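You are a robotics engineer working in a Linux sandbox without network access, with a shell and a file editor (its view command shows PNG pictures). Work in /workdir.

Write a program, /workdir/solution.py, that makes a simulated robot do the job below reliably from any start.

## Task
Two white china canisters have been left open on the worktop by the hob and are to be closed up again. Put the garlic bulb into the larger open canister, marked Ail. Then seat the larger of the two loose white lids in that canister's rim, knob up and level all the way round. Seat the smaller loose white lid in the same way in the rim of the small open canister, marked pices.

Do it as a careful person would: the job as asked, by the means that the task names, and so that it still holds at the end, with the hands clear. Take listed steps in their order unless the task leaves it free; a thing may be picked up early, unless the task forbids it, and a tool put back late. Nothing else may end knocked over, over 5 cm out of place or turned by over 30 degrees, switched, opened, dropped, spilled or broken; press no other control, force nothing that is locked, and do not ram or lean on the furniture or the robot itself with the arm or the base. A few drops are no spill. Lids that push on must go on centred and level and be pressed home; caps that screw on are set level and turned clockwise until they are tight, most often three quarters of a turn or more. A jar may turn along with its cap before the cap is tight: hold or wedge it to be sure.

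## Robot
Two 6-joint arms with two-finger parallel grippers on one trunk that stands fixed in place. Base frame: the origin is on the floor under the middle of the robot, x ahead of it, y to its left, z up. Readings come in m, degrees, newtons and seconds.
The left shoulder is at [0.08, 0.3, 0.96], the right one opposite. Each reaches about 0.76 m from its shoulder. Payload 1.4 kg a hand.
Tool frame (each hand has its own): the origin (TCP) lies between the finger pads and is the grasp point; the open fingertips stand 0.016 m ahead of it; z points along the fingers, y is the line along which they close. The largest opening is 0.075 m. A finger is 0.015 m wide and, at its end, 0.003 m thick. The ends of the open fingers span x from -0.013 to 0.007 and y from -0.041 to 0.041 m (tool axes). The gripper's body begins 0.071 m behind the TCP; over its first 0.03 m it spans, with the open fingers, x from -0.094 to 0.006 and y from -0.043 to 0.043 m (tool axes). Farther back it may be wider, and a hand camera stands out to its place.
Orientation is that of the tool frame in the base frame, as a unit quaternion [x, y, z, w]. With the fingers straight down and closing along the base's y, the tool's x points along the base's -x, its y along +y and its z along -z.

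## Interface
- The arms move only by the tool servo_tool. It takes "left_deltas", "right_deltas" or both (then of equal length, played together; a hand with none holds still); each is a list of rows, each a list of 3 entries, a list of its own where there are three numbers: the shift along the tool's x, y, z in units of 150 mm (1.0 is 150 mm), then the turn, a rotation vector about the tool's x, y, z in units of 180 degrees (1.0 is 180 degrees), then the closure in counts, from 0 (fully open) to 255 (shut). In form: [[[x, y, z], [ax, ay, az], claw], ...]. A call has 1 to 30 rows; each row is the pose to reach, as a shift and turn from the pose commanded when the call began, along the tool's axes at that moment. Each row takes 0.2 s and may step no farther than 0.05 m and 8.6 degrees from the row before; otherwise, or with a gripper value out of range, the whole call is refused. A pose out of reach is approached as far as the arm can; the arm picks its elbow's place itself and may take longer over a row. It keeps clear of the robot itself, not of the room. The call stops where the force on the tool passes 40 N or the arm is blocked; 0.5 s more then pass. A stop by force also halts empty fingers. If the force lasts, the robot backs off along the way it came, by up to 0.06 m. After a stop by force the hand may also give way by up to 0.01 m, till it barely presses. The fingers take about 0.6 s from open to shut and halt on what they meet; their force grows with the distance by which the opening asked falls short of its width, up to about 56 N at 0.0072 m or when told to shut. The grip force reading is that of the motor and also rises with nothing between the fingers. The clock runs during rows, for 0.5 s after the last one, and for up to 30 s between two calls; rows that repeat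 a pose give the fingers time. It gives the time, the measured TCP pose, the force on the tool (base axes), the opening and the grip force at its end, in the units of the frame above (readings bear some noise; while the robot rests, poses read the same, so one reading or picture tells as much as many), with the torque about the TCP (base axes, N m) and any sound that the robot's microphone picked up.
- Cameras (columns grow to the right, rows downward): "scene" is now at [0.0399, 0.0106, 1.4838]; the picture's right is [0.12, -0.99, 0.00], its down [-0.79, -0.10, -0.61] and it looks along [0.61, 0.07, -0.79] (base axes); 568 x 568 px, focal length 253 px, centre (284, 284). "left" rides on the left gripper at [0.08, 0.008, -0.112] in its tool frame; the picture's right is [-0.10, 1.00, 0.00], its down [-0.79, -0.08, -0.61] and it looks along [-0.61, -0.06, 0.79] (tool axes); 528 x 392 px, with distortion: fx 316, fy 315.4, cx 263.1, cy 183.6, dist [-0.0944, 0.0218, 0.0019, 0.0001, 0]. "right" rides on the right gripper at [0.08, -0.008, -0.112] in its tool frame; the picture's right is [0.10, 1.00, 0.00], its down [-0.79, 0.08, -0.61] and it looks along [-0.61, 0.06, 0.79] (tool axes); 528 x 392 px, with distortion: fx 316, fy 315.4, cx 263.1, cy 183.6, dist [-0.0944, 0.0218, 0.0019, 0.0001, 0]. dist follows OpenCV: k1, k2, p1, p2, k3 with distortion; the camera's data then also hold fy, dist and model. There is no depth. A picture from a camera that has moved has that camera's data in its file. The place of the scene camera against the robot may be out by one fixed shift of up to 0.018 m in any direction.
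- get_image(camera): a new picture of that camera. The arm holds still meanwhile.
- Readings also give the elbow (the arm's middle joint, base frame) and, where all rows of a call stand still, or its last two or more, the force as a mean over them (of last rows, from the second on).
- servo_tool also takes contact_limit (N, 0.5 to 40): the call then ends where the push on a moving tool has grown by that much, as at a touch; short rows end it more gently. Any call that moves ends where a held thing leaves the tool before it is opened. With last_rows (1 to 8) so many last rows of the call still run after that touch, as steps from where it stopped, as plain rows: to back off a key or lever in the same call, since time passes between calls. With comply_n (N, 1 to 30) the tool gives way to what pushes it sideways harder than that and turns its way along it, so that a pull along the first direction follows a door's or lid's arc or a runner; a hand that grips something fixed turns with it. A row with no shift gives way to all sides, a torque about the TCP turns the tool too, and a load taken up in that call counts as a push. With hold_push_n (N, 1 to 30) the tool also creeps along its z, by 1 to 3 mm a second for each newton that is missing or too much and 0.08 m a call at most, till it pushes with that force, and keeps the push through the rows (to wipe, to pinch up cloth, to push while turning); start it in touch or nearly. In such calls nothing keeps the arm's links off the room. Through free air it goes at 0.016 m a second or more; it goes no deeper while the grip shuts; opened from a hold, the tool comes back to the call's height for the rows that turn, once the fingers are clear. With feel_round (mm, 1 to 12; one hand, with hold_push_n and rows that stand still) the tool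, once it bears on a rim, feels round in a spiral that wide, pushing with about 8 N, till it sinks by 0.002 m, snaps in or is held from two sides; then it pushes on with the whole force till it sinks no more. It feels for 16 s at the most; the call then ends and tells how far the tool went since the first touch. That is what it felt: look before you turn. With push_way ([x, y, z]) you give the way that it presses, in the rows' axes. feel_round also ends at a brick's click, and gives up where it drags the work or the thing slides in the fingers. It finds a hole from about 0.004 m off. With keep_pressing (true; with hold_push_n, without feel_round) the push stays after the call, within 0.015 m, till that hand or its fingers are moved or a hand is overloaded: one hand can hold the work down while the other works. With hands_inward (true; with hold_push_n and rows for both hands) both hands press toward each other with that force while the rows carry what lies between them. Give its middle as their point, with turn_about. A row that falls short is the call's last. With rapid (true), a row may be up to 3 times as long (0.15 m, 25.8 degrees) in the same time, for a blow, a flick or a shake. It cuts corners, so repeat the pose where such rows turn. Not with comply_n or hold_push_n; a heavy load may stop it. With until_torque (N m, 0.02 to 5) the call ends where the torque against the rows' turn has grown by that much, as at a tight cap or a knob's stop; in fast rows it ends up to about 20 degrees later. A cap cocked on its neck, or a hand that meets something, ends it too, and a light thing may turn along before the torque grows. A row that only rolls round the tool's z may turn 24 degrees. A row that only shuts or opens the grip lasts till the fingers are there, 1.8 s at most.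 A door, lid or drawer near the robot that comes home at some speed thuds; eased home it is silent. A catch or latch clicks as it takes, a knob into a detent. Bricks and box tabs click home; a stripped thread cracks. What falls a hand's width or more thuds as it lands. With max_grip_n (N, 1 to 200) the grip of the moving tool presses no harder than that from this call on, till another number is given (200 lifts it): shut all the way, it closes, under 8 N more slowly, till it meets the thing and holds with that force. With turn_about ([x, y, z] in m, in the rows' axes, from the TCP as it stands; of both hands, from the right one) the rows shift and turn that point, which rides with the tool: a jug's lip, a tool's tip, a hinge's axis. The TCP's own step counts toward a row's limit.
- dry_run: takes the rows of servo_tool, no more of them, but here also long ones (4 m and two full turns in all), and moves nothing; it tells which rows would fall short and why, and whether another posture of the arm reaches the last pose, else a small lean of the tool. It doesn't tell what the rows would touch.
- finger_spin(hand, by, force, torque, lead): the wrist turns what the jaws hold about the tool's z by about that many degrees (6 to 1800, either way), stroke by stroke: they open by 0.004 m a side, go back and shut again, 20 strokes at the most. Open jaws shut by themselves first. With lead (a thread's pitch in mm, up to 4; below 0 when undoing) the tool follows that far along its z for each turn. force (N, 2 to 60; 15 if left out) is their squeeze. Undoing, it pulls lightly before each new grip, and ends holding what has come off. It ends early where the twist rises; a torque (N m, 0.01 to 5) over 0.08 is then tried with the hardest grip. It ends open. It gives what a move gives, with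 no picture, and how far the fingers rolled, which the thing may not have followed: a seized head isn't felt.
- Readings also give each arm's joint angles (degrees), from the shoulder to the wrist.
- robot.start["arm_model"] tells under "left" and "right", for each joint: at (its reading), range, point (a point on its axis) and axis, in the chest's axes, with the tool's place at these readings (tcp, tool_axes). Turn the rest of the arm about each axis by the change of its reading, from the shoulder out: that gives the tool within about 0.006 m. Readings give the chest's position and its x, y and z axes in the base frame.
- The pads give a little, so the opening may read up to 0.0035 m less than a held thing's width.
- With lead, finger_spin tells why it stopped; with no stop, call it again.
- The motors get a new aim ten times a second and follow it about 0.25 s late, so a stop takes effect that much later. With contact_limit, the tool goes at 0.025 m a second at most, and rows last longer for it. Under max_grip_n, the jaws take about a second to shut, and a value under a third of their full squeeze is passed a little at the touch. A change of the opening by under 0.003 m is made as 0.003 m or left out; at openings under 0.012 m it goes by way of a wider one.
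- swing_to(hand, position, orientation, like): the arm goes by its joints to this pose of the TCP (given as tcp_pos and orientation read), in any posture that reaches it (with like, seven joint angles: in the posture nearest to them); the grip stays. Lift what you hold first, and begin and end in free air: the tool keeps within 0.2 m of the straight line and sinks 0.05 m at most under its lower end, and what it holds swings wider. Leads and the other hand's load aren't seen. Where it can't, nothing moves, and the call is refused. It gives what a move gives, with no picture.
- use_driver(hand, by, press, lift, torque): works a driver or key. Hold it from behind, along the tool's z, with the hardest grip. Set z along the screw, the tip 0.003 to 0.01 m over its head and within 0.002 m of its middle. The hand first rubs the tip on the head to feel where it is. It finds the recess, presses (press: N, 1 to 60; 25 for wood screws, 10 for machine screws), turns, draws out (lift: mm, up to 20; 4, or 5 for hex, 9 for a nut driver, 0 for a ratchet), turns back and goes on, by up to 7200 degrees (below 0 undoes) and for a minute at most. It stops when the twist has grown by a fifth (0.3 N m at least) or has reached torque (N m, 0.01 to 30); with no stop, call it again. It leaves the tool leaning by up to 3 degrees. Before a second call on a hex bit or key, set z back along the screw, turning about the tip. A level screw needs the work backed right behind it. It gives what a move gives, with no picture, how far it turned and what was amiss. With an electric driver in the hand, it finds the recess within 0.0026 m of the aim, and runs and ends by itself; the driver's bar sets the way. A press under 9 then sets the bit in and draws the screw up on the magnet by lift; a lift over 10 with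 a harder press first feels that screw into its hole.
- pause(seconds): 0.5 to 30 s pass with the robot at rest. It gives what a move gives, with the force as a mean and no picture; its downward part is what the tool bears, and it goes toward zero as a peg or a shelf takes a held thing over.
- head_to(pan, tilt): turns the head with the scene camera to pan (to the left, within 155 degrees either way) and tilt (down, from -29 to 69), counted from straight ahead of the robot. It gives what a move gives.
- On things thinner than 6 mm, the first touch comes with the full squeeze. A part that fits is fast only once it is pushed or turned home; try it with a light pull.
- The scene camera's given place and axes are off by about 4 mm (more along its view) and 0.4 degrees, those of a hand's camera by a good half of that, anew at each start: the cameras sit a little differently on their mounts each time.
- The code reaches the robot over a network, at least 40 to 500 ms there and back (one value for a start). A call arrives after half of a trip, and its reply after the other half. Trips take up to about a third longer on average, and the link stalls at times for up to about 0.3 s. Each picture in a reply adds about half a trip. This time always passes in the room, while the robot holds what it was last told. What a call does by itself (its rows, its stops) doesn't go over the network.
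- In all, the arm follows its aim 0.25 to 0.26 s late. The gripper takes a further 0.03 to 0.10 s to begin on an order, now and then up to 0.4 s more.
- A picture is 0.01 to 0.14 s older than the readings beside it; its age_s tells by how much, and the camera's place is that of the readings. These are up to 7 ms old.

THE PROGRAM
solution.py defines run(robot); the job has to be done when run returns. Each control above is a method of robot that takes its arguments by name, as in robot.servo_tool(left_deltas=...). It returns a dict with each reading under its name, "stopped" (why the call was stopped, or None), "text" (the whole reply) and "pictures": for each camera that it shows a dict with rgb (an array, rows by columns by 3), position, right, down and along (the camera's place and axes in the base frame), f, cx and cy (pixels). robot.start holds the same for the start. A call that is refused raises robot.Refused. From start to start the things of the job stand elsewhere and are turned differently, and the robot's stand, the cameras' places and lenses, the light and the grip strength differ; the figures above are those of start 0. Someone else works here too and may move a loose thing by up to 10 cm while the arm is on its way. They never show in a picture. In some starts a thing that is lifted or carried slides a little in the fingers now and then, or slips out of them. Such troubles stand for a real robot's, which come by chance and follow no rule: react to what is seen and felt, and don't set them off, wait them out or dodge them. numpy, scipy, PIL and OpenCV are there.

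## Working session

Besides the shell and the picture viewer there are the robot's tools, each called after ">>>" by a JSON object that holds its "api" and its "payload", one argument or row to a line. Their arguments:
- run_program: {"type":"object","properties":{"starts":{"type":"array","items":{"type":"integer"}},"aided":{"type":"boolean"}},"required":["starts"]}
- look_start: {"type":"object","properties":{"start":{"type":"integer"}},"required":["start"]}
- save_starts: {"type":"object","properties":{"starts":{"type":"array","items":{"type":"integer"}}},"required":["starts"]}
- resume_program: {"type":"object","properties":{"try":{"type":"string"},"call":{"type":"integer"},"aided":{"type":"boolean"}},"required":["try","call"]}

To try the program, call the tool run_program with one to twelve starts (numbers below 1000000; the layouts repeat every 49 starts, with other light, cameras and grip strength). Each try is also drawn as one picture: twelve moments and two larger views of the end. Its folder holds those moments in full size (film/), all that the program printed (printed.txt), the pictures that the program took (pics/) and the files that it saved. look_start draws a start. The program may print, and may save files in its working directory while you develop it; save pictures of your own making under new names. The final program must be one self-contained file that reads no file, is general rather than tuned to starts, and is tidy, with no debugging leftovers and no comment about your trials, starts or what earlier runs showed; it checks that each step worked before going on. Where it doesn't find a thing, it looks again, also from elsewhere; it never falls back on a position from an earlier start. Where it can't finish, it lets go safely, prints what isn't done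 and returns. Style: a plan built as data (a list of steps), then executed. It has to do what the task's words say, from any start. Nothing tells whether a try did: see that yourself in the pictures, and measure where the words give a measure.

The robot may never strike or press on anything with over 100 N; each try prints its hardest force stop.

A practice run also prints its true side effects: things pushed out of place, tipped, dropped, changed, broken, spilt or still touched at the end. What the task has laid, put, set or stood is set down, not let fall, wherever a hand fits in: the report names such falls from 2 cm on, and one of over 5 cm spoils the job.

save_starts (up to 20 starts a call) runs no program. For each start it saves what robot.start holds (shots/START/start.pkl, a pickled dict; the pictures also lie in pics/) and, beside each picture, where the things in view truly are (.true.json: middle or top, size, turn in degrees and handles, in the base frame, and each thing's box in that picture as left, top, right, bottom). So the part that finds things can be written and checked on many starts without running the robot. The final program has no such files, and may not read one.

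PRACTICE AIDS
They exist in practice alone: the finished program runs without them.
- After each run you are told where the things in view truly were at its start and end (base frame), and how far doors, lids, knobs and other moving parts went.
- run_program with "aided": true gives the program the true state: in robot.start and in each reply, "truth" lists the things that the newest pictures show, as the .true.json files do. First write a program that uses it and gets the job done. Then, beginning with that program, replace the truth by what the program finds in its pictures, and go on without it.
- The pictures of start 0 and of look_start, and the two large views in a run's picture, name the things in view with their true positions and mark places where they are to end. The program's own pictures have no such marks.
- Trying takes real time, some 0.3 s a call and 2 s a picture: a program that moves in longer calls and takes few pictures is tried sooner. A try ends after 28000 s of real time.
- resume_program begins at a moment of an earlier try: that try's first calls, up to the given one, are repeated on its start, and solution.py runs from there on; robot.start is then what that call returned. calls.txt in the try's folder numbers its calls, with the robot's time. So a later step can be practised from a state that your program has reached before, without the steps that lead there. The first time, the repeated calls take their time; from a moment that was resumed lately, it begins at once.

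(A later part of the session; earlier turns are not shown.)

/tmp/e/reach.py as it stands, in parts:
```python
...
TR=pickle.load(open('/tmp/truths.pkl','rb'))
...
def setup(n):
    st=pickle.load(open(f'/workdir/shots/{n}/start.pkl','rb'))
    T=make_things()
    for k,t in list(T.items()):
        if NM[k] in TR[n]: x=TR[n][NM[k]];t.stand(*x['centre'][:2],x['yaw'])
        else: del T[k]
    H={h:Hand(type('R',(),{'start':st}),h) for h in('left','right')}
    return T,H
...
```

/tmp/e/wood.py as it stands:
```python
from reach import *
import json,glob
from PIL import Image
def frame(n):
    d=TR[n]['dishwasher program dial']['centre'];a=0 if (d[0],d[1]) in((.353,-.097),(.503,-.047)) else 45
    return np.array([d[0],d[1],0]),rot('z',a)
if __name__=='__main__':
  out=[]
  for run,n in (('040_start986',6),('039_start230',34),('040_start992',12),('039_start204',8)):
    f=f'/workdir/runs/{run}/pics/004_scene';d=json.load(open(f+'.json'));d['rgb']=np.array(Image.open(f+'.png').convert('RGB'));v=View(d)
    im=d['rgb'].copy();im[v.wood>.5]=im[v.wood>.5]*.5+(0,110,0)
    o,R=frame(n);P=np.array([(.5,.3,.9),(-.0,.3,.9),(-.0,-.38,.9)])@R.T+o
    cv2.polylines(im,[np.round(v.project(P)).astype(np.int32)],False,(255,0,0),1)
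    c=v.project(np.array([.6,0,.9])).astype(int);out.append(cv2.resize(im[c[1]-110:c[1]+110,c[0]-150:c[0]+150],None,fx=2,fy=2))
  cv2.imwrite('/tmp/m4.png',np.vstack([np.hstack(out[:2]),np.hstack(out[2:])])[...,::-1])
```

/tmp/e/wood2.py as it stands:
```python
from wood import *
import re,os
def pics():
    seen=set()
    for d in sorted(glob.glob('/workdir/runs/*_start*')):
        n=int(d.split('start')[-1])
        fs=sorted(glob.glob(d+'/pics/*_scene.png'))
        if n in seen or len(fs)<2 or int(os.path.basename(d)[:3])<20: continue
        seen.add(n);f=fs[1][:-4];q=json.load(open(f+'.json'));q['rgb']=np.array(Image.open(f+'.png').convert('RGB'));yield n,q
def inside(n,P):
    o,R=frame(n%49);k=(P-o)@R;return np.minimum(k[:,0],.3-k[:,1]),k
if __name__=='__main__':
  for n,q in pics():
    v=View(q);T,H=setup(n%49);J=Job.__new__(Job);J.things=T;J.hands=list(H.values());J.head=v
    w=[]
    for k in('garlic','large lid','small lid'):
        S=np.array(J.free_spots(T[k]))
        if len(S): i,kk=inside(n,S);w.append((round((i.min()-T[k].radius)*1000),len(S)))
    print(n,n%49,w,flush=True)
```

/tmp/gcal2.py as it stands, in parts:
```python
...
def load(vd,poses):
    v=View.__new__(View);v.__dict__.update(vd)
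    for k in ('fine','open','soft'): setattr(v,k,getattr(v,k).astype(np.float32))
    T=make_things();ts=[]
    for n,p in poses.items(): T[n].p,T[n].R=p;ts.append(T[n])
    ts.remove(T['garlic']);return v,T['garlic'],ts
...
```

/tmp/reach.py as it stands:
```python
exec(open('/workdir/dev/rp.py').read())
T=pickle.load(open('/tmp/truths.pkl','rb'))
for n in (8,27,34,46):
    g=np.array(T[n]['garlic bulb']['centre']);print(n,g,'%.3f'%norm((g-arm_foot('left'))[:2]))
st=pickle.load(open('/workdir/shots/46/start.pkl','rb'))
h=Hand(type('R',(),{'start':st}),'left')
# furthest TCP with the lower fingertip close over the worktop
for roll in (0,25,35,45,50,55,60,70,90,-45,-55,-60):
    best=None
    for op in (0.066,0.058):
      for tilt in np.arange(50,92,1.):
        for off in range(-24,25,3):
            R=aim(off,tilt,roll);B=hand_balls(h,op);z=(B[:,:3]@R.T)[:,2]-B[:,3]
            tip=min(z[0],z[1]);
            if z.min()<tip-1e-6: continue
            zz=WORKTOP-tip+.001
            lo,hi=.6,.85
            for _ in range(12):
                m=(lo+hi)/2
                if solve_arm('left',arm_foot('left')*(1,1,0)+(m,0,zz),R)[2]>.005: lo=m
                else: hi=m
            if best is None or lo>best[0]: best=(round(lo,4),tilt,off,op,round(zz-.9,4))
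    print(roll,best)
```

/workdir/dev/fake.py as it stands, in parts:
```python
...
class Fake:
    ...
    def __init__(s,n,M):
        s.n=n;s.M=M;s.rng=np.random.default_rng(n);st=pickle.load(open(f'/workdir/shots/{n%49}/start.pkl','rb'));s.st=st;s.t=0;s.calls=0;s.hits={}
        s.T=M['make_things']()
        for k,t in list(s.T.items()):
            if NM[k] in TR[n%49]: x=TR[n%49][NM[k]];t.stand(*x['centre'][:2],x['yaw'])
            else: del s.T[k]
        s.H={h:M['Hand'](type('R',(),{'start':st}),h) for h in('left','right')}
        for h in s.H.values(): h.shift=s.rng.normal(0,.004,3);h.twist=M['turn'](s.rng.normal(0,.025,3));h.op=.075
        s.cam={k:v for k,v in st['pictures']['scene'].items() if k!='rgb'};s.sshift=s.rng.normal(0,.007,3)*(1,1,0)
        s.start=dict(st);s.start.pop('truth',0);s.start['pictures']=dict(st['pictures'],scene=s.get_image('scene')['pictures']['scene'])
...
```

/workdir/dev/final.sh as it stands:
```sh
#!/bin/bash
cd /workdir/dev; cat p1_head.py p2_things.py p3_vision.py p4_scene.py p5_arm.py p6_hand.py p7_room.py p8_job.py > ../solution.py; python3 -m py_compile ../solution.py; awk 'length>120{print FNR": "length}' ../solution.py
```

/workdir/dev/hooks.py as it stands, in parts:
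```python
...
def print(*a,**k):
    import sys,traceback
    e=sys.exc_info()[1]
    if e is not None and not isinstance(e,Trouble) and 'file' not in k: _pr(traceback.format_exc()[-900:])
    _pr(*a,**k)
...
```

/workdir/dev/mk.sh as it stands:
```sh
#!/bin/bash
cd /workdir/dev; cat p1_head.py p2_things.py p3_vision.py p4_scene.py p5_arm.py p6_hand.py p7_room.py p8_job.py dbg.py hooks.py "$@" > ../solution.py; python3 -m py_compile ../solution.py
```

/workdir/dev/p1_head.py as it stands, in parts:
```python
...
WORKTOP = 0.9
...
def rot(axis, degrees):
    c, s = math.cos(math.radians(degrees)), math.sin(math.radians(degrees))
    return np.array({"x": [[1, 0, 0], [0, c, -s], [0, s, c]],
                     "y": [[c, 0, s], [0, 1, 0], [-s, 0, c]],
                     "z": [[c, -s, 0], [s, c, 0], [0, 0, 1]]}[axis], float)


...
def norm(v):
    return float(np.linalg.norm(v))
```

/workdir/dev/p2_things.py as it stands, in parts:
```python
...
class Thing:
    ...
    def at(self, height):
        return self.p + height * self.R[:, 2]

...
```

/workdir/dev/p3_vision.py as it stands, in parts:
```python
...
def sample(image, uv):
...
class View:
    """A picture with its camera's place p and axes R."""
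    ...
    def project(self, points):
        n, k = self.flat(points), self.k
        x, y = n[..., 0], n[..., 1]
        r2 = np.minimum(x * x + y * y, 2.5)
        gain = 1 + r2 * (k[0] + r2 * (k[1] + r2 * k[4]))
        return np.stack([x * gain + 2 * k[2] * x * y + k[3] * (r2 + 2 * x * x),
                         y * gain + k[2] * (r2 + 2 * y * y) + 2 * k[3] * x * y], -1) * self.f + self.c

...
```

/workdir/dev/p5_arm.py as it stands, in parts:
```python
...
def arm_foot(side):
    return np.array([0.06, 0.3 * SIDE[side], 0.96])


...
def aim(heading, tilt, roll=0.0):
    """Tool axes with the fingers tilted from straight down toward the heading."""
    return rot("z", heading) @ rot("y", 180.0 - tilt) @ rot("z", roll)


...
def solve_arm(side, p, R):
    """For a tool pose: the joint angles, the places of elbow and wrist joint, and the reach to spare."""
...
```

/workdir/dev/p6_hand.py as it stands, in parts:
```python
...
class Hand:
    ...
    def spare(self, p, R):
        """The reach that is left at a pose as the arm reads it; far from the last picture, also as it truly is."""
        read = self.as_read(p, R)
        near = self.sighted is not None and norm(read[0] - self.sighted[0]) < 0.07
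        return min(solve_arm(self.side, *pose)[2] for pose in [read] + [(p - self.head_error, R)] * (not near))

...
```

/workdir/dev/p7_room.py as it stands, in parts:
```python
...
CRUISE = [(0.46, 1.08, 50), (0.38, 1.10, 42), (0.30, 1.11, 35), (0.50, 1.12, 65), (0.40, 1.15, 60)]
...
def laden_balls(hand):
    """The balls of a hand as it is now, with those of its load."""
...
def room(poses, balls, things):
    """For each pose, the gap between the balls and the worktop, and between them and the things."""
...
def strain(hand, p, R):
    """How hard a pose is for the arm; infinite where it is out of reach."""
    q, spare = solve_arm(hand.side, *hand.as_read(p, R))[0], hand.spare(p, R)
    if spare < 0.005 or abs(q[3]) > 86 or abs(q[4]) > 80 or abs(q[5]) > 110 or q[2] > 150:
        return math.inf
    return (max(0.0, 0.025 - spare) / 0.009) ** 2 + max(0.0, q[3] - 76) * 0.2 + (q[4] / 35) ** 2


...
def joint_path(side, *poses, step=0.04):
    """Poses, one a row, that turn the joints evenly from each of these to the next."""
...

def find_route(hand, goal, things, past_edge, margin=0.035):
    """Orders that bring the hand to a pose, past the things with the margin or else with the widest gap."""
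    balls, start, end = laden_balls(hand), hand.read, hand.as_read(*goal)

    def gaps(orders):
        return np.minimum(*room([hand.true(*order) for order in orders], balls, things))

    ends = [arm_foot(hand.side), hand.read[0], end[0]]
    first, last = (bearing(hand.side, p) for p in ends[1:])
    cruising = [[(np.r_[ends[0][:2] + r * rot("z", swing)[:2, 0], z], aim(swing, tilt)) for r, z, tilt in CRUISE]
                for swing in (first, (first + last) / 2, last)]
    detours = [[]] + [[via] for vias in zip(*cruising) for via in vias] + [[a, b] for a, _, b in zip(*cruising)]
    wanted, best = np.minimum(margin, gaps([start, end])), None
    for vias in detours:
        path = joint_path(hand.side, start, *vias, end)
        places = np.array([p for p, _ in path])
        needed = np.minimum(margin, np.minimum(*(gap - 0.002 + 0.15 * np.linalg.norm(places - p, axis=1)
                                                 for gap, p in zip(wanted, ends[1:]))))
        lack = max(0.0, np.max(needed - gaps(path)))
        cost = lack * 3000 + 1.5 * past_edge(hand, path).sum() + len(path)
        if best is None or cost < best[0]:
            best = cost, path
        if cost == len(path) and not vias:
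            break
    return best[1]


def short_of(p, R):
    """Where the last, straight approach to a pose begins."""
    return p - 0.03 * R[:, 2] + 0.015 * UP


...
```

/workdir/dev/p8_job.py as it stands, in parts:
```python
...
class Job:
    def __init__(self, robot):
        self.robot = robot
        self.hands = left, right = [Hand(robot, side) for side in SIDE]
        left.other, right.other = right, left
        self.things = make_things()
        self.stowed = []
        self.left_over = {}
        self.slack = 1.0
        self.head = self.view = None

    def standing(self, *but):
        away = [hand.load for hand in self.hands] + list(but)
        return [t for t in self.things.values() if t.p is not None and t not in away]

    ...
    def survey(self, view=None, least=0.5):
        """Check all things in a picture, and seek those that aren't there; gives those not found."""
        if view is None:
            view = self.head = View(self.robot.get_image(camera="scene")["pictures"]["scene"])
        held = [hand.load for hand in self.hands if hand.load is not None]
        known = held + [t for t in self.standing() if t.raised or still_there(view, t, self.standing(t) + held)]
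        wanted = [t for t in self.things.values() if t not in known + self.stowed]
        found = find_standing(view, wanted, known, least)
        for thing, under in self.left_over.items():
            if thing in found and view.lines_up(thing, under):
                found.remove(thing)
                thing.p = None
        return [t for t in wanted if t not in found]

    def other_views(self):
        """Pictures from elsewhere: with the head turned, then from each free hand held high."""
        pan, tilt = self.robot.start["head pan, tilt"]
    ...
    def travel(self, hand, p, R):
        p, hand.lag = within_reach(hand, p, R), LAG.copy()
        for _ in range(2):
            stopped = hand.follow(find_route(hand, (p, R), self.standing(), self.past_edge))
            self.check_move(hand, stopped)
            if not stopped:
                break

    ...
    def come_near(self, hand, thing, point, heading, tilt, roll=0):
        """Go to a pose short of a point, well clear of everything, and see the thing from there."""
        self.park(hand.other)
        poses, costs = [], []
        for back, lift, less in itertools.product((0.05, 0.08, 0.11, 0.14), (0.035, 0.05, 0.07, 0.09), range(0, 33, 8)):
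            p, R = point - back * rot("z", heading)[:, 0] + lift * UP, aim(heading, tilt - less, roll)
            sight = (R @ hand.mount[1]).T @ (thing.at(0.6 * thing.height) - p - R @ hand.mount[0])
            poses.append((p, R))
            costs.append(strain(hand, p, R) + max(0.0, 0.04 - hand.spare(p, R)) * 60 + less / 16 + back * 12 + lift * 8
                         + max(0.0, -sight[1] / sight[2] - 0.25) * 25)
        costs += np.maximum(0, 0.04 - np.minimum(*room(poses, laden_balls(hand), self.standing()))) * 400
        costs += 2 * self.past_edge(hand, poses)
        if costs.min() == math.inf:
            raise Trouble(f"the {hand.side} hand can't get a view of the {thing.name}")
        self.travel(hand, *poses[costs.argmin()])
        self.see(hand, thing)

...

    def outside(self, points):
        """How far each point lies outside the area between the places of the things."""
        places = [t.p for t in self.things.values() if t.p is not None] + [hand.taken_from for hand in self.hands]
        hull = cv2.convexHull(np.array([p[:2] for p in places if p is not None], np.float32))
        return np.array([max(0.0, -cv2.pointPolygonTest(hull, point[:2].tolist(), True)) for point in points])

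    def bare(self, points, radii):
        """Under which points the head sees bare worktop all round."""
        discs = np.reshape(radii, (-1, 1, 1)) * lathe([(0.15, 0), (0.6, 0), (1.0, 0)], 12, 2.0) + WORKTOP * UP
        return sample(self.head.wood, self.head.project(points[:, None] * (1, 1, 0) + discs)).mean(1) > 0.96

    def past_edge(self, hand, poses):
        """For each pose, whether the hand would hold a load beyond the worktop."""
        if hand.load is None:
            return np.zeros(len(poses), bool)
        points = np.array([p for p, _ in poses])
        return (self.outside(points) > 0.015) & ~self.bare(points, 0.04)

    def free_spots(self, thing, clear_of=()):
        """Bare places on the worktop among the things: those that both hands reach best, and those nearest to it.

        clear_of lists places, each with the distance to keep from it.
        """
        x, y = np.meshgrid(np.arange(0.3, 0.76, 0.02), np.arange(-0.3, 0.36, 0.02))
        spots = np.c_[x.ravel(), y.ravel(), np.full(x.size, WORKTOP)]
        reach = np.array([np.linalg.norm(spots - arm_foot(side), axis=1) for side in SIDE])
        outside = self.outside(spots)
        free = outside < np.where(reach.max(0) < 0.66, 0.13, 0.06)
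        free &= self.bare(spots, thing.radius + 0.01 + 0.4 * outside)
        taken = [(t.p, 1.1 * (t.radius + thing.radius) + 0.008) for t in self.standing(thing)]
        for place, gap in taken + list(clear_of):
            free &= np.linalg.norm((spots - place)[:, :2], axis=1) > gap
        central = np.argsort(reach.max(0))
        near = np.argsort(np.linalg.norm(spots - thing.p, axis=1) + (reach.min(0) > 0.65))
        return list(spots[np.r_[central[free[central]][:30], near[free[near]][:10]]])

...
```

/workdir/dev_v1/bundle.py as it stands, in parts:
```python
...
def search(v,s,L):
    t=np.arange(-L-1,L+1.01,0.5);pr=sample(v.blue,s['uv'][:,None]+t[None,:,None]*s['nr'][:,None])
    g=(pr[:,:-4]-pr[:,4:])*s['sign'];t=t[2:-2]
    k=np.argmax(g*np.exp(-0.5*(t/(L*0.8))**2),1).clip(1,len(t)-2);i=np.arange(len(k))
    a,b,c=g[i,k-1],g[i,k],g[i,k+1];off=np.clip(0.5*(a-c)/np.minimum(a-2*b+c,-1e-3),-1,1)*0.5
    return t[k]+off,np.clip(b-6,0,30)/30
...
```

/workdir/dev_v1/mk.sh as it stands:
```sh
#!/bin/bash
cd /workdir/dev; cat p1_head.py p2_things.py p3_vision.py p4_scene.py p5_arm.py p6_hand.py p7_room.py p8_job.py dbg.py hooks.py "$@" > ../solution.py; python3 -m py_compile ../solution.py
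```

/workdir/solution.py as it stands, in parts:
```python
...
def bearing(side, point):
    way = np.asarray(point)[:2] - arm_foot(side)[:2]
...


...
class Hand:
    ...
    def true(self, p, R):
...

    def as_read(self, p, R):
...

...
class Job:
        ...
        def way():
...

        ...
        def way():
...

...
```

View /tmp/m4.png

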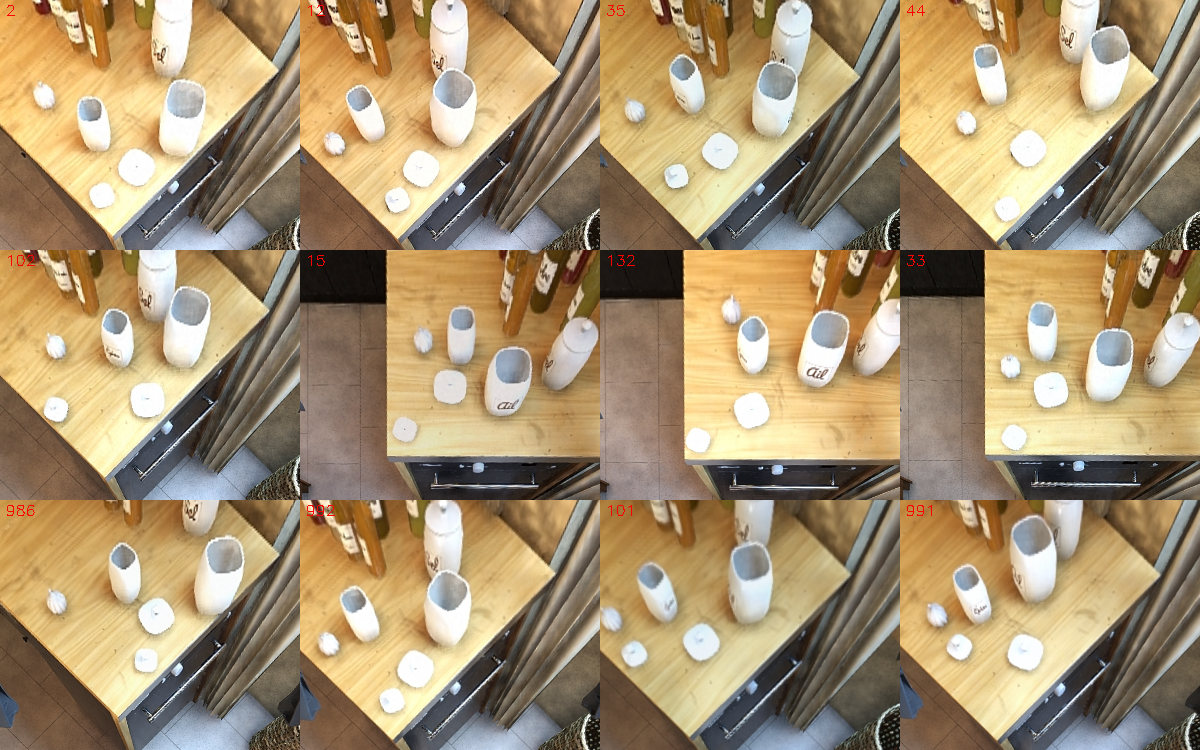

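```bash
cd /tmp/e; cat > wood4.py <<'E'
from wood2 import *
P=pickle.load(open('/tmp/e/scenes.pkl','rb'))
def hull_of(points):
    return cv2.convexHull(np.array(points, np.float32)[:, :2].copy())
def depth_in(hull, points):
    return np.array([cv2.pointPolygonTest(hull, point[:2].tolist(), True) for point in points])
def find_worktop(view, things, a=.72, b=.45):
    x, y = np.meshgrid(np.arange(0.2, 0.9, 0.005), np.arange(-0.45, 0.5, 0.005))
    cells = np.c_[x.ravel(), y.ravel(), np.full(x.size, WORKTOP)]
    uv = view.project(cells)
    gap = np.min([np.linalg.norm(cells - t.p, axis=1) - t.radius for t in things], 0)
    wood = sample(view.wood, uv) > 0.9
    _, green, blue, _ = sample(view.fine, uv).T
    beside = wood & (gap < 0.025)
    alike = wood & (green > a * np.median(green[beside])) & (green - blue > b * np.median((green - blue)[beside]))
    mask = cv2.morphologyEx((alike & (gap < 0.2)).reshape(x.shape).astype(np.uint8), cv2.MORPH_OPEN, np.ones((5, 5)))
    patches = cv2.connectedComponents(mask, connectivity=4)[1].ravel()
    main = np.bincount(patches[patches > 0], gap[patches > 0] < 0.04).argmax()
    return hull_of(np.vstack([cells[patches == main]] + [t.p for t in things])), (patches==main).reshape(x.shape), cells
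if __name__=='__main__':
  for a,b in ((.72,.45),(.8,.5),(.65,.55),(.75,.3),(.72,.6)):
    res=[];out=[]
    for n,q in P.items():
        v=View(q);T,H=setup(n%49);h,m,cells=find_worktop(v,list(T.values()),a,b)
        i,k=inside(n,np.c_[h[:,0],np.full(len(h),.9)])
        near=(k[:,0]<.42)&(k[:,1]>-.3)
        sub=cells[::7];ii,kk=inside(n,sub);ok=(ii>.025)&(kk[:,0]<.3)&(kk[:,1]>-.25)
        res.append((n,round(i[near].min()*1000),round(np.mean(depth_in(h,sub[ok])>0),2)))
        if a==.72 and b==.45:
            im=sample(v.rgb,v.project(cells)).reshape(m.shape+(3,)).astype(np.uint8).copy();im[m]=im[m]*.6+(0,90,0)
            cv2.polylines(im,[np.round((h[:,0]-(.2,-.45))/.005).astype(np.int32)],True,(255,0,0));im=im.transpose(1,0,2)[::-1,::-1].copy();cv2.putText(im,str(n),(5,15),0,.5,(0,0,255));out.append(im)
    r=np.array(res);print(a,b,'over: worst',sorted(res,key=lambda r:r[1])[:5],'median',np.median(r[:,1]),'cover',sorted(r[:,2])[:5])
    if out: cv2.imwrite('/tmp/m4.png',np.vstack([np.hstack(out[i:i+8]) for i in range(0,64,8)])[...,::-1])
E
OMP_NUM_THREADS=1 python3 wood4.py | sed 's/np.float64//g'
```

```text
0.72 0.45 over: worst [(21, -30, (1.0)), (44, -30, (0.99)), (199, -30, (1.0)), (132, -28, (1.0)), (211, -28, (1.0))] median -16.0 cover [(0.56), (0.61), (0.66), (0.67), (0.75)]
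0.8 0.5 over: worst [(199, -30, (0.99)), (132, -28, (1.0)), (211, -28, (1.0)), (21, -27, (1.0)), (35, -27, (1.0))] median -13.0 cover [(0.54), (0.58), (0.61), (0.65), (0.66)]
0.65 0.55 over: worst [(204, -42, (1.0)), (19, -35, (0.99)), (21, -30, (1.0)), (44, -30, (1.0)), (57, -28, (0.7))] median -16.0 cover [(0.56), (0.6), (0.7), (0.73), (0.75)]
0.75 0.3 over: worst [(21, -30, (1.0)), (22, -30, (1.0)), (44, -30, (0.99)), (199, -30, (1.0)), (132, -28, (1.0))] median -15.5 cover [(0.56), (0.59), (0.61), (0.66), (0.66)]
0.72 0.6 over: worst [(44, -30, (0.99)), (132, -28, (1.0)), (211, -28, (1.0)), (21, -27, (1.0)), (199, -27, (1.0))] median -13.5 cover [(0.56), (0.6), (0.66), (0.67), (0.75)]
```

View /tmp/m4.png

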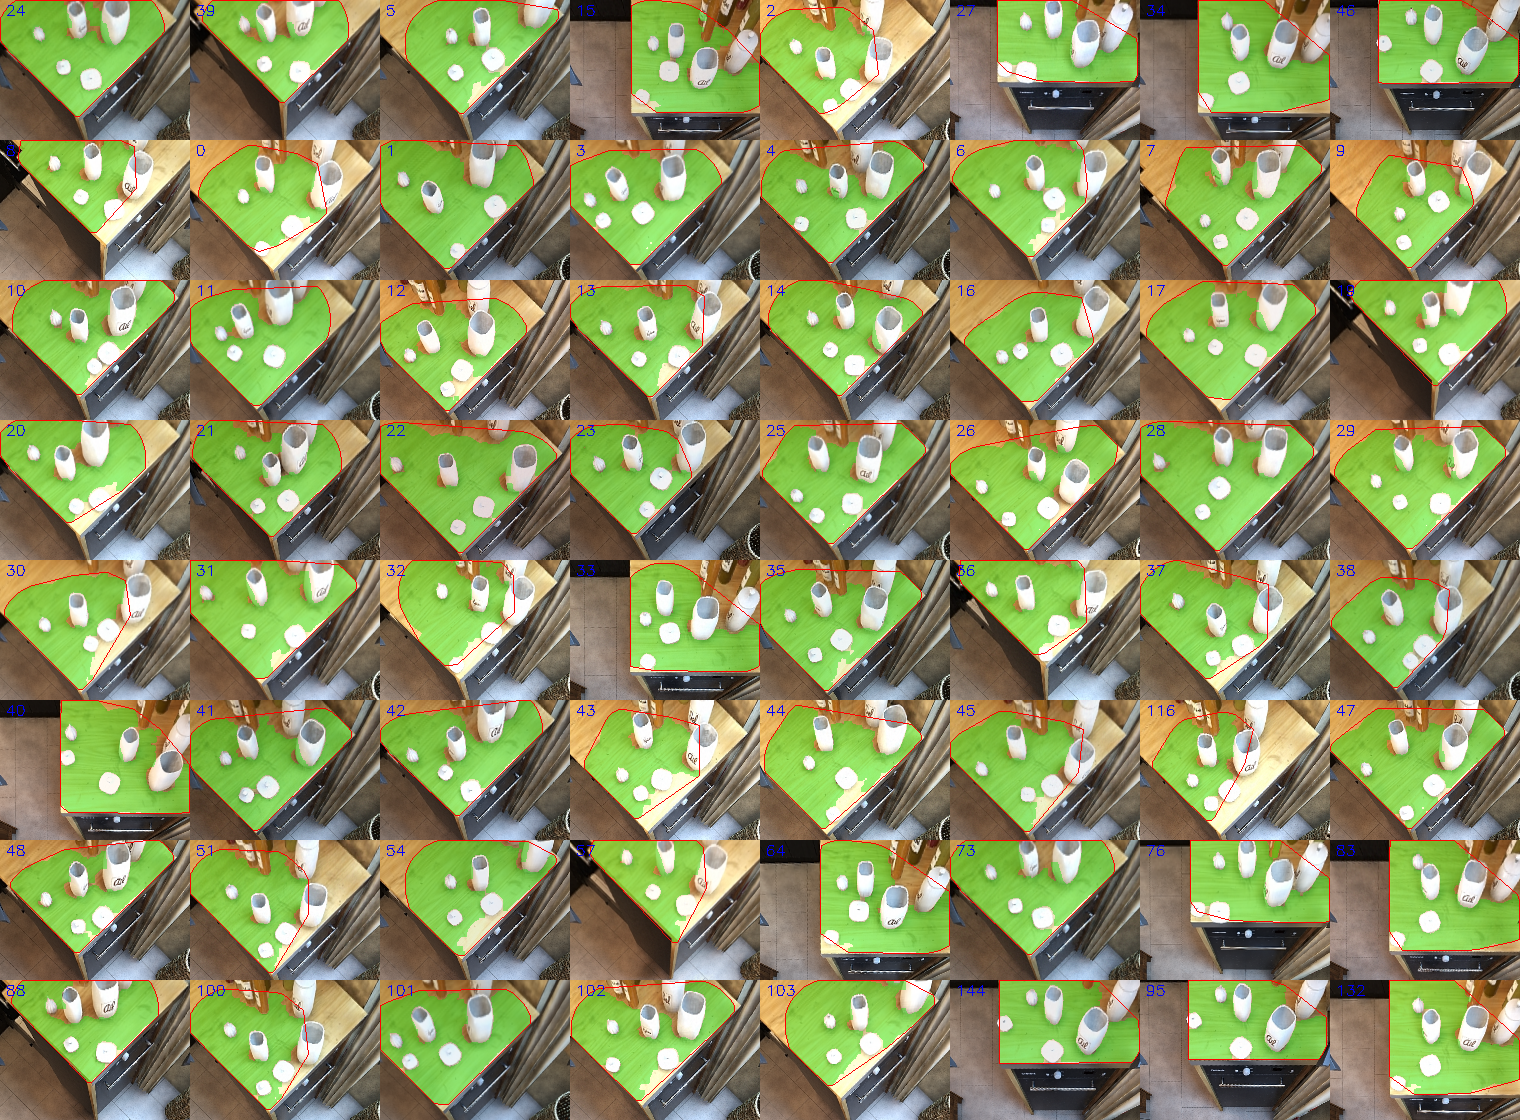

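```bash
cd /workdir/dev; python3 - <<'E'
s=open('p4_scene.py').read()
s=s.rstrip('\n')+'''


def hull_of(points):
    return cv2.convexHull(np.array([point[:2] for point in points], np.float32))


def depth_in(hull, points):
    """How far each point lies inside a hull; below zero outside it."""
    return np.array([cv2.pointPolygonTest(hull, point[:2].tolist(), True) for point in points])


def find_worktop(view, things):
    """The hull of the worktop round the things: as far as the colour beside them, or glare, goes on unbroken."""
    x, y = np.meshgrid(np.arange(0.2, 0.9, 0.005), np.arange(-0.45, 0.5, 0.005))
    cells = np.c_[x.ravel(), y.ravel(), np.full(x.size, WORKTOP)]
    uv, gap = view.project(cells), np.min([np.linalg.norm(cells - t.p, axis=1) - t.radius for t in things], 0)
    wood, (red, green, blue, _) = sample(view.wood, uv) > 0.9, sample(view.fine, uv).T
    beside = wood & (gap < 0.025)
    if not beside.any():
        return hull_of([t.p for t in things])
    redness, brightness, yellowness = (value / np.median(value[beside]) for value in (red, green, green - blue))
    alike = (wood & (brightness > 0.75) & (yellowness > 0.45)) | ((brightness > 0.95) & (redness > 0.92))
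    mask = cv2.morphologyEx((alike & (gap < 0.2)).reshape(x.shape).astype(np.uint8), cv2.MORPH_OPEN, np.ones((5, 5)))
    patches = cv2.connectedComponents(mask, connectivity=4)[1].ravel()
    main = np.bincount(patches, (patches > 0) & beside).argmax()
    return hull_of([t.p for t in things] + list(cells[(patches == main) & (patches > 0)]))


'''
open('p4_scene.py','w').write(s)
E
cd /tmp/e; cat > wood5.py <<'E'
from wood2 import *
P=pickle.load(open('/tmp/e/scenes.pkl','rb'))
for d in glob.glob('/workdir/shots/*'):
    n=int(os.path.basename(d));P[n+4900]=pickle.load(open(d+'/start.pkl','rb'))['pictures']['scene']
x, y = np.meshgrid(np.arange(0.2, 0.9, 0.005), np.arange(-0.45, 0.5, 0.005))
cells = np.c_[x.ravel(), y.ravel(), np.full(x.size, WORKTOP)]
res=[];out={};import time
for n,q in P.items():
    v=View(q);T,H=setup(n%49);t=time.time();h=find_worktop(v,list(T.values()));t=time.time()-t
    i,k=inside(n,np.c_[h[:,0],np.full(len(h),.9)])
    near=(k[:,0]<.42)&(k[:,1]>-.3)
    sub=cells[::7];ii,kk=inside(n,sub);ok=(ii>.025)&(kk[:,0]<.3)&(kk[:,1]>-.25)
    res.append((n,round(i[near].min()*1000),round(np.mean(depth_in(h,sub[ok])>0),2)))
    im=sample(v.rgb,v.project(cells)).reshape(x.shape+(3,)).astype(np.uint8).copy()
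    cv2.polylines(im,[np.round((h[:,0]-(.2,-.45))/.005).astype(np.int32)],True,(255,0,0));im=im.transpose(1,0,2)[::-1,::-1].copy();cv2.putText(im,str(n),(5,15),0,.5,(0,0,255));out[n]=im
r=np.array(res);print(len(r),t,'over: worst',sorted(res,key=lambda r:r[1])[:8],'median',np.median(r[:,1]),'cover',sorted(res,key=lambda r:r[2])[:6])
L=[out[a[0]] for a in sorted(res,key=lambda r:r[1])[:12]+sorted(res,key=lambda r:r[2])[:6]]
cv2.imwrite('/tmp/m4.png',np.vstack([np.hstack(L[i:i+6]) for i in range(0,18,6)])[...,::-1])
E
OMP_NUM_THREADS=1 python3 wood5.py | sed 's/np.float64//g'; python3 - <<'E'
import re,ast
tot={}
for l in open('/tmp/fake_old.txt'):
    m=re.search(r'\{.*\}',l)
    if m: d=ast.literal_eval(m.group());print(l.split()[0],int(d['rows']),int(d['near']),int(d['past']),d['in'],end=' | ')
E
```

```text
135 0.024291038513183594 over: worst [(51, -33, (1.0)), (8, -32, (1.0)), (4908, -32, (1.0)), (21, -30, (1.0)), (22, -30, (1.0)), (32, -30, (1.0)), (44, -30, (0.99)), (199, -30, (1.0))] median -18.0 cover [(4927, -18, (0.95)), (14, -20, (0.96)), (4914, -20, (0.96)), (989, -23, (0.97)), (39, -16, (0.98)), (88, -14, (0.98))]
0 256 24 15 -0.074 | 1 199 13 0 0.012 | 2 198 17 12 -0.092 | 3 238 14 9 -0.027 | 4 281 27 20 -0.037 | 5 265 32 19 -0.035 | 6 275 70 50 -0.083 | 7 250 22 4 -0.011 | 8 310 79 30 -0.06 | 9 269 71 45 -0.085 | 10 223 22 13 -0.03 | 11 244 0 0 0.101 | 12 206 25 18 -0.044 | 13 215 38 19 -0.054 | 14 241 110 24 -0.1 | 15 193 2 0 0.023 | 16 256 47 33 -0.071 | 17 326 20 7 -0.023 | 18 211 5 0 0.007 | 
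```

View /tmp/m4.png

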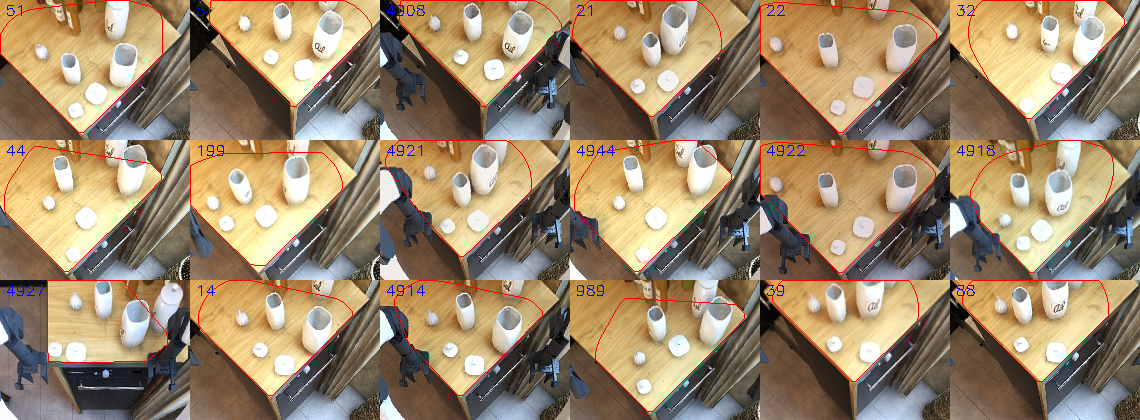

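```bash
cd /workdir/dev; python3 - <<'E'
s=open('p8_job.py').read()
def rep(a,b):
    global s
    assert s.count(a)==1,(s.count(a),a);s=s.replace(a,b)
rep("self.head = self.view = None","self.head = self.view = self.worktop = None")
rep("""                thing.p = None
        return [t for t in wanted if t not in found]
""","""                thing.p = None
        if view is self.head and self.standing():
            self.worktop = find_worktop(view, self.standing())
        return [t for t in wanted if t not in found]
""")
a=s.index("    def outside(self, points):");b=s.index("    def bare(self")
s=s[:a]+s[b:]
a=s.index("    def past_edge(self");b=s.index("    def free_spots")
s=s[:a]+'''    def overhang(self, hand, poses):
        """For each pose, how near the worktop's edge a load would hang: 0 well inside, 1 at it, 2 well beyond."""
        if hand.load is None or self.worktop is None:
            return np.zeros(len(poses))
        return np.clip(1 - depth_in(self.worktop, [p for p, _ in poses]) / 0.06, 0, 2)

'''+s[b:]
rep("""        outside = self.outside(spots)
        free = outside < np.where(reach.max(0) < 0.66, 0.13, 0.06)
        free &= self.bare(spots, thing.radius + 0.01 + 0.4 * outside)
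""","""        places = [t.p for t in self.things.values()] + [hand.taken_from for hand in self.hands]
        outside = np.maximum(0, -depth_in(hull_of([p for p in places if p is not None]), spots))
        free = outside < np.where(reach.max(0) < 0.66, 0.13, 0.06)
        free &= self.bare(spots, thing.radius + 0.01 + 0.4 * outside)
        if self.worktop is not None:
            free &= depth_in(self.worktop, spots) > thing.radius + 0.025
""")
rep("self.standing(), self.past_edge))","self.standing(), self.overhang))")
a=s.index("        poses, costs = [], []\n");b=s.index("        if costs.min() == math.inf:")
s=s[:a]+'''        asides = (0.0,) if hand.load is None else (-0.08, -0.04, 0.0, 0.04, 0.08)
        poses, costs = [], []
        for back, aside, lift, less in itertools.product((0.05, 0.08, 0.11, 0.14), asides, (0.035, 0.05, 0.07, 0.09),
                                                         range(0, 33, 8)):
            p, R = point + rot("z", heading) @ (-back, aside, lift), aim(heading, tilt - less, roll)
            across, down, along = (R @ hand.mount[1]).T @ (thing.at(0.6 * thing.height) - p - R @ hand.mount[0])
            poses.append((p, R))
            costs.append(strain(hand, p, R) + max(0.0, 0.04 - hand.spare(p, R)) * 60 + less / 16 + back * 12 + lift * 8
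                         + abs(aside) * 10 + (max(0.0, down / along - 0.25) + max(0.0, abs(across) / along - 0.4)) * 25)
        costs += np.maximum(0, 0.04 - np.minimum(*room(poses, laden_balls(hand), self.standing()))) * 400
        costs += 3 * self.overhang(hand, poses)
'''+s[b:]
open('p8_job.py','w').write(s)
s=open('p7_room.py').read()
rep("def find_route(hand, goal, things, past_edge, margin=0.035):","def find_route(hand, goal, things, overhang, margin=0.035):")
rep("1.5 * past_edge(hand, path).sum()","3 * overhang(hand, path).sum()")
open('p7_room.py','w').write(s)
E
grep -n "sight\[1\]" ../dev_bak2/p8_job.py; grep -n "past_edge\|outside(" *.py; cat hooks.py
```

```text
248:                         + max(0.0, -sight[1] / sight[2] - 0.25) * 25)
x5.py:9:    if held is not None: G.say('CARRY',h.side,h.pose[0]*1000,'op %.1f'%(h.opening*1000),'past edge',j.past_edge(h,[h.pose]))

def _hook(cls,name,after=None,before=None):
    f=getattr(cls,name)
    def g(self,*a,**k):
        if before: before(self,*a,**k)
        r=f(self,*a,**k)
        if after: after(self,r,*a,**k)
        return r
    setattr(cls,name,g)
def _pic(h,v): h.lastview=v
_hook(Hand,'picture',_pic)
def _sent(h,r,orders,**k):
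    q,_,sp=solve_arm(h.side,*orders[-1])
    G.say('  send',h.side,len(orders),(r or '')[:70],' err ','spare %.0f q4 %.0f'%(sp*1000,q[3]),'F',np.array(G.log[-1][2].get(h.side+'_force',0)),'op %.1f'%(h.opening*1000),k or '')
_hook(Hand,'send',_sent)
def _fol(h,r,path,*a,**k):
    if len(path)>1: G.say('  send-miss',h.side,'err',(h.read[0]-path[-1][0])*1000)
_hook(Hand,'follow',_fol)
def tilt_of(R): return math.degrees(math.acos(-R[2,2]))
def _look(j,seen,h,*a):
    G.say('look',h.side,' '.join('%s%s:%.2f/%.2f'%(t.name[0]+t.name.split()[-1][0],'' if t in seen else '?',t.match,t.shown) for t in j.standing() if t.shown>0.05),'shift',h.shift*1000,'twist',np.degrees(turn_of(h.twist)),'tilt %.0f s%.0f'%(tilt_of(h.pose[1]),solve_arm(h.side,*h.read)[2]*1000),
      '' if h.load is None else 'LOAD %.2f %.2f grip %s lean %.1f yaw %.0f'%(h.load.match,h.load.shown,1000*(h.load_pose[0]+h.load_pose[1]@[0,0,h.grip.height]),h.load.lean,h.load.yaw)+(' TRUE '+G.tr(h.load.name) if G.truth else ''))
    for a,b in (('large lid','large canister'),('small lid','small canister')):
        l,c=j.things[a],j.things[b]
        if l.p is not None and c.p is not None and norm((l.p-c.p)[:2])<.03:
            t=''
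            if G.truth:
                x,y=G.truth[NAMES[a]],G.truth[NAMES[b]];t='TRUE %s lean %d dyaw %d can %s'%((np.array(x['centre'])-y['centre']-(0,0,c.height/2+.0125))*1000,x['tilt'],wrap(x['yaw']-y['yaw'],90),y['centre'])
            G.say('    REL est',(l.at(.0185)-c.at(c.height+.0125))*1000,'lean %.1f dyaw %.0f'%(l.lean,wrap(l.yaw-c.yaw,90)),t)
    G.draw(h.lastview,list(j.things.values()),h.side)
_hook(Job,'fit_view',_look)
def _survey(j,r,*a,**k):
    G.say('survey',' '.join('%s(%.0f,%.0f,%.0f)%.2f'%(t.name[0]+t.name.split()[-1][0],t.p[0]*1000,t.p[1]*1000,t.yaw,getattr(t,'merit',0)) for t in j.things.values() if t.p is not None))
_hook(Job,'survey',_survey)
def spy(robot):
    global G
    G=Spy(robot);return G
def _plan(j,r,t,c): t=r.thing;G.say('PLAN',t.name,'cost %.1f'%r.cost,r.hand.side,'grip %.0f/%d'%(r.grip.spot[2]*1000,r.grip.roll),'way',r.way,'off bearing %.0f'%(r.way[0]-bearing(r.hand.side,t.p)),'off axis %.0f'%wrap(r.way[0]-t.yaw,90),r.spot and (r.spot[0]*100,r.spot[1]))
_hook(Job,'plan_fetch',_plan)
_hook(Job,'way_to_put',lambda j,r,h,*a,**k:G.say('PUT',np.array(r),'tilt now %.0f'%tilt_of(h.pose[1])))
_init=Trouble.__init__
def _tr(s,*a): _init(s,*a);G.say('TROUBLE',*a)
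Trouble.__init__=_tr
_pr=print
def print(*a,**k):
    import sys,traceback
    e=sys.exc_info()[1]
    if e is not None and not isinstance(e,Trouble) and 'file' not in k: _pr(traceback.format_exc()[-900:])
    _pr(*a,**k)
_run=run
def run(robot):
    try: _run(spy(robot))
    finally: G.save()
```

```bash
cd /tmp/e; cat > bot.py <<'E'
from wood import *
print({k:(v['centre'],v.get('size')) for k,v in TR[0].items()})
for r,z,t in CRUISE+[(0.54,1.08,58),(0.55,1.08,62),(0.6,1.08,72),(.5,1.06,50)]:
    p=np.r_[arm_foot('left')[:2]+(r,0),z];q,_,sp=solve_arm('left',p,aim(0,t));print(r,z,t,q.round(),round(sp,3))
for n in range(49):
    o,R=frame(n);print(n,o[:2],end=';')
E
python3 bot.py; cat /tmp/fake_old.txt | wc -l
```

```text
{'garlic bulb': ([0.583, 0.235, 0.926], [0.056, 0.056, 0.051]), 'garlic canister': ([0.579, -0.145, 0.955], [0.11, 0.11, 0.11]), 'garlic canister lid': ([0.442, 0.001, 0.918], [0.097, 0.092, 0.037]), 'spice canister lid': ([0.338, 0.148, 0.918], [0.067, 0.064, 0.037]), 'spice canister': ([0.648, 0.124, 0.944], [0.076, 0.076, 0.088]), 'dishwasher program dial': ([0.459, -0.102, 0.777], None), 'dishwasher power button': ([0.423, -0.053, 0.771], None), 'salt canister': ([0.778, -0.141, 0.955], [0.1, 0.1, 0.11]), 'salt canister lid': ([0.778, -0.141, 1.022], [0.088, 0.084, 0.037])}
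0.46 1.08 50 [ 0.  8. 85. 37.  0.  0.] 0.097
0.38 1.1 42 [ 0. -1. 86. 54.  0.  0.] 0.098
0.3 1.11 35 [  0. -10.  88.  68.   0.   0.] 0.104
0.5 1.12 65 [ 0.  7. 88. 20.  0.  0.] 0.104
0.4 1.15 60 [ 0. -9. 93. 37.  0.  0.] 0.118
0.54 1.08 58 [ 0. 20. 76. 27.  0.  0.] 0.073
0.55 1.08 62 [ 0. 19. 79. 19.  0.  0.] 0.082
0.6 1.08 72 [ 0. 25. 79.  4.  0.  0.] 0.081
0.5 1.06 50 [ 0. 16. 79. 34.  0.  0.] 0.082
0 [ 0.459 -0.102];1 [ 0.459 -0.031];2 [ 0.459 -0.102];3 [ 0.459 -0.031];4 [ 0.495 -0.067];5 [ 0.53  -0.102];6 [ 0.53  -0.102];7 [ 0.495 -0.137];8 [ 0.601 -0.243];9 [ 0.459 -0.102];10 [ 0.53  -0.102];11 [ 0.459 -0.031];12 [ 0.459 -0.031];13 [ 0.53  -0.102];14 [ 0.53  -0.102];15 [ 0.353 -0.097];16 [ 0.459 -0.102];17 [ 0.459 -0.102];18 [ 0.459 -0.102];19 [ 0.601 -0.243];20 [ 0.53  -0.102];21 [ 0.53  -0.102];22 [ 0.459 -0.102];23 [ 0.53  -0.031];24 [ 0.53  -0.102];25 [ 0.495 -0.067];26 [ 0.459 -0.102];27 [ 0.503 -0.047];28 [ 0.459 -0.102];29 [ 0.459 -0.102];30 [ 0.459 -0.102];31 [ 0.495 -0.067];32 [ 0.53  -0.102];33 [ 0.353 -0.097];34 [ 0.353 -0.097];35 [ 0.459 -0.031];36 [ 0.601 -0.173];37 [ 0.459 -0.102];38 [ 0.459 -0.031];39 [ 0.601 -0.173];40 [ 0.353 -0.097];41 [ 0.459 -0.031];42 [ 0.53  -0.102];43 [ 0.459 -0.102];44 [ 0.459 -0.031];45 [ 0.459 -0.102];46 [ 0.503 -0.047];47 [ 0.459 -0.102];48 [ 0.53  -0.102];22
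```

```bash
cd /workdir/dev; python3 - <<'E'
s=open('p7_room.py').read()
a=s.index("def find_route(");b=s.index("def short_of")
s=s[:a]+'''def cruising_poses(side, first, last, share):
    """High poses at a share of the swing between two places: drawn in by various amounts, or above the way."""
    foot = arm_foot(side)[:2]
    swing, out = np.dot((1 - share, share), [(bearing(side, p), norm(p[:2] - foot)) for p in (first, last)])
    above = np.clip(out, 0.42, 0.6), 1.08, np.interp(out, (0.42, 0.6), (46, 64))
    return [(np.r_[foot + r * rot("z", swing)[:2, 0], z], aim(swing, tilt)) for r, z, tilt in CRUISE + [above]]


def find_route(hand, goal, things, overhang, margin=0.035):
    """Orders that bring the hand to a pose, past the things with the margin or else with the widest gap."""
    balls, start, end = laden_balls(hand), hand.read, hand.as_read(*goal)

    def gaps(orders):
        return np.minimum(*room([hand.true(*order) for order in orders], balls, things))

    cruising = [cruising_poses(hand.side, start[0], end[0], share) for share in (0, 0.5, 1)]
    detours = [[]] + [[via] for vias in zip(*cruising) for via in vias] + [[a, b] for a, _, b in zip(*cruising)]
    wanted, best = np.minimum(margin, gaps([start, end])), None
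    for vias in detours:
        path = joint_path(hand.side, start, *vias, end)
        places = np.array([p for p, _ in path])
        needed = np.minimum(margin, np.minimum(*(gap - 0.002 + 0.15 * np.linalg.norm(places - p, axis=1)
                                                 for gap, (p, _) in zip(wanted, (start, end)))))
        lack = max(0.0, np.max(needed - gaps(path)))
        cost = lack * 3000 + 3 * overhang(hand, path).sum() + len(path)
        if best is None or cost < best[0]:
            best = cost, path
        if cost == len(path) and not vias:
            break
    return best[1]


'''+s[b:]
open('p7_room.py','w').write(s)
E
pkill -f fake.py; cp /tmp/fake_old.txt /tmp/fake_old_part.txt; ./mk.sh; cp ../solution.py /tmp/new.py
cat > /tmp/e/fs.py <<'E'
import re,ast,sys
for f in sys.argv[1:]:
    t=[0,0,0]
    for l in open(f):
        m=re.search(r'\{.*\}',l)
        if m:
            d=ast.literal_eval(m.group());x={k:v for k,v in d.items() if k not in('rows','near','past','in','fall garlic') and k[0]!='y' and not k.startswith('fall')}
            print(l.split()[0]+':',int(d['rows']),int(d['near']),int(d['past']),round(d['in']*1000),x or '',l[m.end():].strip()[:150],end='| ')
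            for i,k in enumerate(('rows','near','past')): t[i]+=d[k]
    print('\n',t)
E
SRC=/tmp/new.py OMP_NUM_THREADS=1 timeout 570 python3 fake.py $(seq 0 21) > /tmp/fake_new.txt 2>&1; python3 /tmp/e/fs.py /tmp/fake_old.txt /tmp/fake_new.txt
```

```text
0: 256 24 15 -74  | 1: 199 13 0 12  | 2: 198 17 12 -92  | 3: 238 14 9 -27  | 4: 281 27 20 -37  | 5: 265 32 19 -35  | 6: 275 70 50 -83  | 7: 250 22 4 -11  | 8: 310 79 30 -60 {'top': -0.01, 'topcall': 32.0, 'topx': 0.52} | 9: 269 71 45 -85  | 10: 223 22 13 -30  | 11: 244 0 0 101  | 12: 206 25 18 -44  | 13: 215 38 19 -54  | 14: 241 110 24 -100  | 15: 193 2 0 23  | 16: 256 47 33 -71  | 17: 326 20 7 -23  | 18: 211 5 0 7  | 19: 311 3 0 19  | 20: 197 0 0 31  | 21: 289 9 3 -10  | 22: 283 36 27 -93  | 23: 238 34 20 -85  | 
 [5974.0, 720.0, 368.0]
0: 261 16 6 -19  | 1: 236 13 0 12  | 2: 173 8 2 -1  | 3: 217 0 0 59  | 4: 603 216 198 -135  put the garlic into the large canister: the left hand doesn't see the large canister where it was| 5: 618 437 362 -336  put the garlic into the large canister: the right hand doesn't see the large canister where it was| 6: 284 69 31 -33  | 7: 271 4 0 8  | 8: 826 314 255 -337 {'top': -0.011, 'topcall': 32.0, 'topx': 0.52} seat the small lid on the small canister: the left hand doesn't see the small canister where it was| 9: 281 48 8 -17  | 10: 591 215 163 -185  put the garlic into the large canister: the left hand doesn't see the large canister where it was| 11: 254 0 0 101  | 12: 217 13 4 -18  | 13: 224 24 10 -42  | 14: 248 126 21 -47  | 15: 198 0 0 53  | 16: 267 27 11 -14  | 17: 330 3 0 18  | 18: 185 0 0 68  | 19: 383 3 0 18  | 20: 209 0 0 31  | 21: 291 0 0 49  | 
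 [7167.0, 1536.0, 1071.0]
```

```bash
cd /tmp/fake/4; ls | head -50 | tr '\n' ' '; grep -n -B4 -A3 "TROUBLE" log.txt | cut -c1-220 | head -40; cat /workdir/dev/dbg.py
```

```text
d005_left.jpg d008_right.jpg d011_left.jpg d013_left.jpg d015_left.jpg d018_left.jpg d020_left.jpg d025_left.jpg d030_left.jpg d035_left.jpg d040_left.jpg d045_left.jpg d050_left.jpg d055_left.jpg d060_left.jpg d064_left.jpg dbg.txt log.pkl import pickle
NAMES={'large canister':'garlic canister','small canister':'spice canister','large lid':'garlic canister lid','small lid':'spice canister lid','garlic':'garlic bulb','salt canister':'salt canister'}
np.set_printoptions(precision=1,suppress=True,linewidth=170)
class Spy:
    """records all calls"""
    def __init__(s,robot):
        s._r=robot;s.start=robot.start;s.Refused=robot.Refused;s.log=[('start',{},robot.start)];s.truth={};s.out=open('dbg.txt','w');s.n=0;s.t=0;s.see(robot.start)
    def see(s,rep):
        for x in rep.get('truth',[]): s.truth[x['name']]=x
        s.t=rep.get('time',s.t)
    def __getattr__(s,name):
        def call(**k):
            rep=getattr(s._r,name)(**k);s.log.append((name,k,rep));s.see(rep);return rep
        return call
    def say(s,*a):
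        print('[%d %.0fs]'%(len(s.log)-1,s.t),*a,file=s.out,flush=True)
    def tr(s,name):
        x=s.truth[NAMES[name]];return '%s yaw %d tilt %d z %s'%(x['centre'],x['yaw'],x['tilt'],x['foot_top_z'])
    def draw(s,view,things,tag):
        im=np.ascontiguousarray(view.rgb.astype(np.uint8));im[view.open<0.5]//=2
        im=cv2.resize(im,None,fx=2,fy=2,interpolation=cv2.INTER_CUBIC)
        for t,(P,N,_) in outlines(view,[t for t in things if t.p is not None],[],3).items():
            for u in view.project(P): cv2.circle(im,(int(u[0]*2+1),int(u[1]*2+1)),1,(255,0,0),-1)
        if view.rgb.shape[0]<500: im=im[::-1,::-1]
        cv2.imwrite('d%03d_%s.jpg'%(len(s.log)-1,tag.replace(' ','_')),im[...,::-1],[cv2.IMWRITE_JPEG_QUALITY,85])
    def save(s):
        pickle.dump(s.log,open('log.pkl','wb'));s.out.close()grep: log.txt: No such file or directory
```

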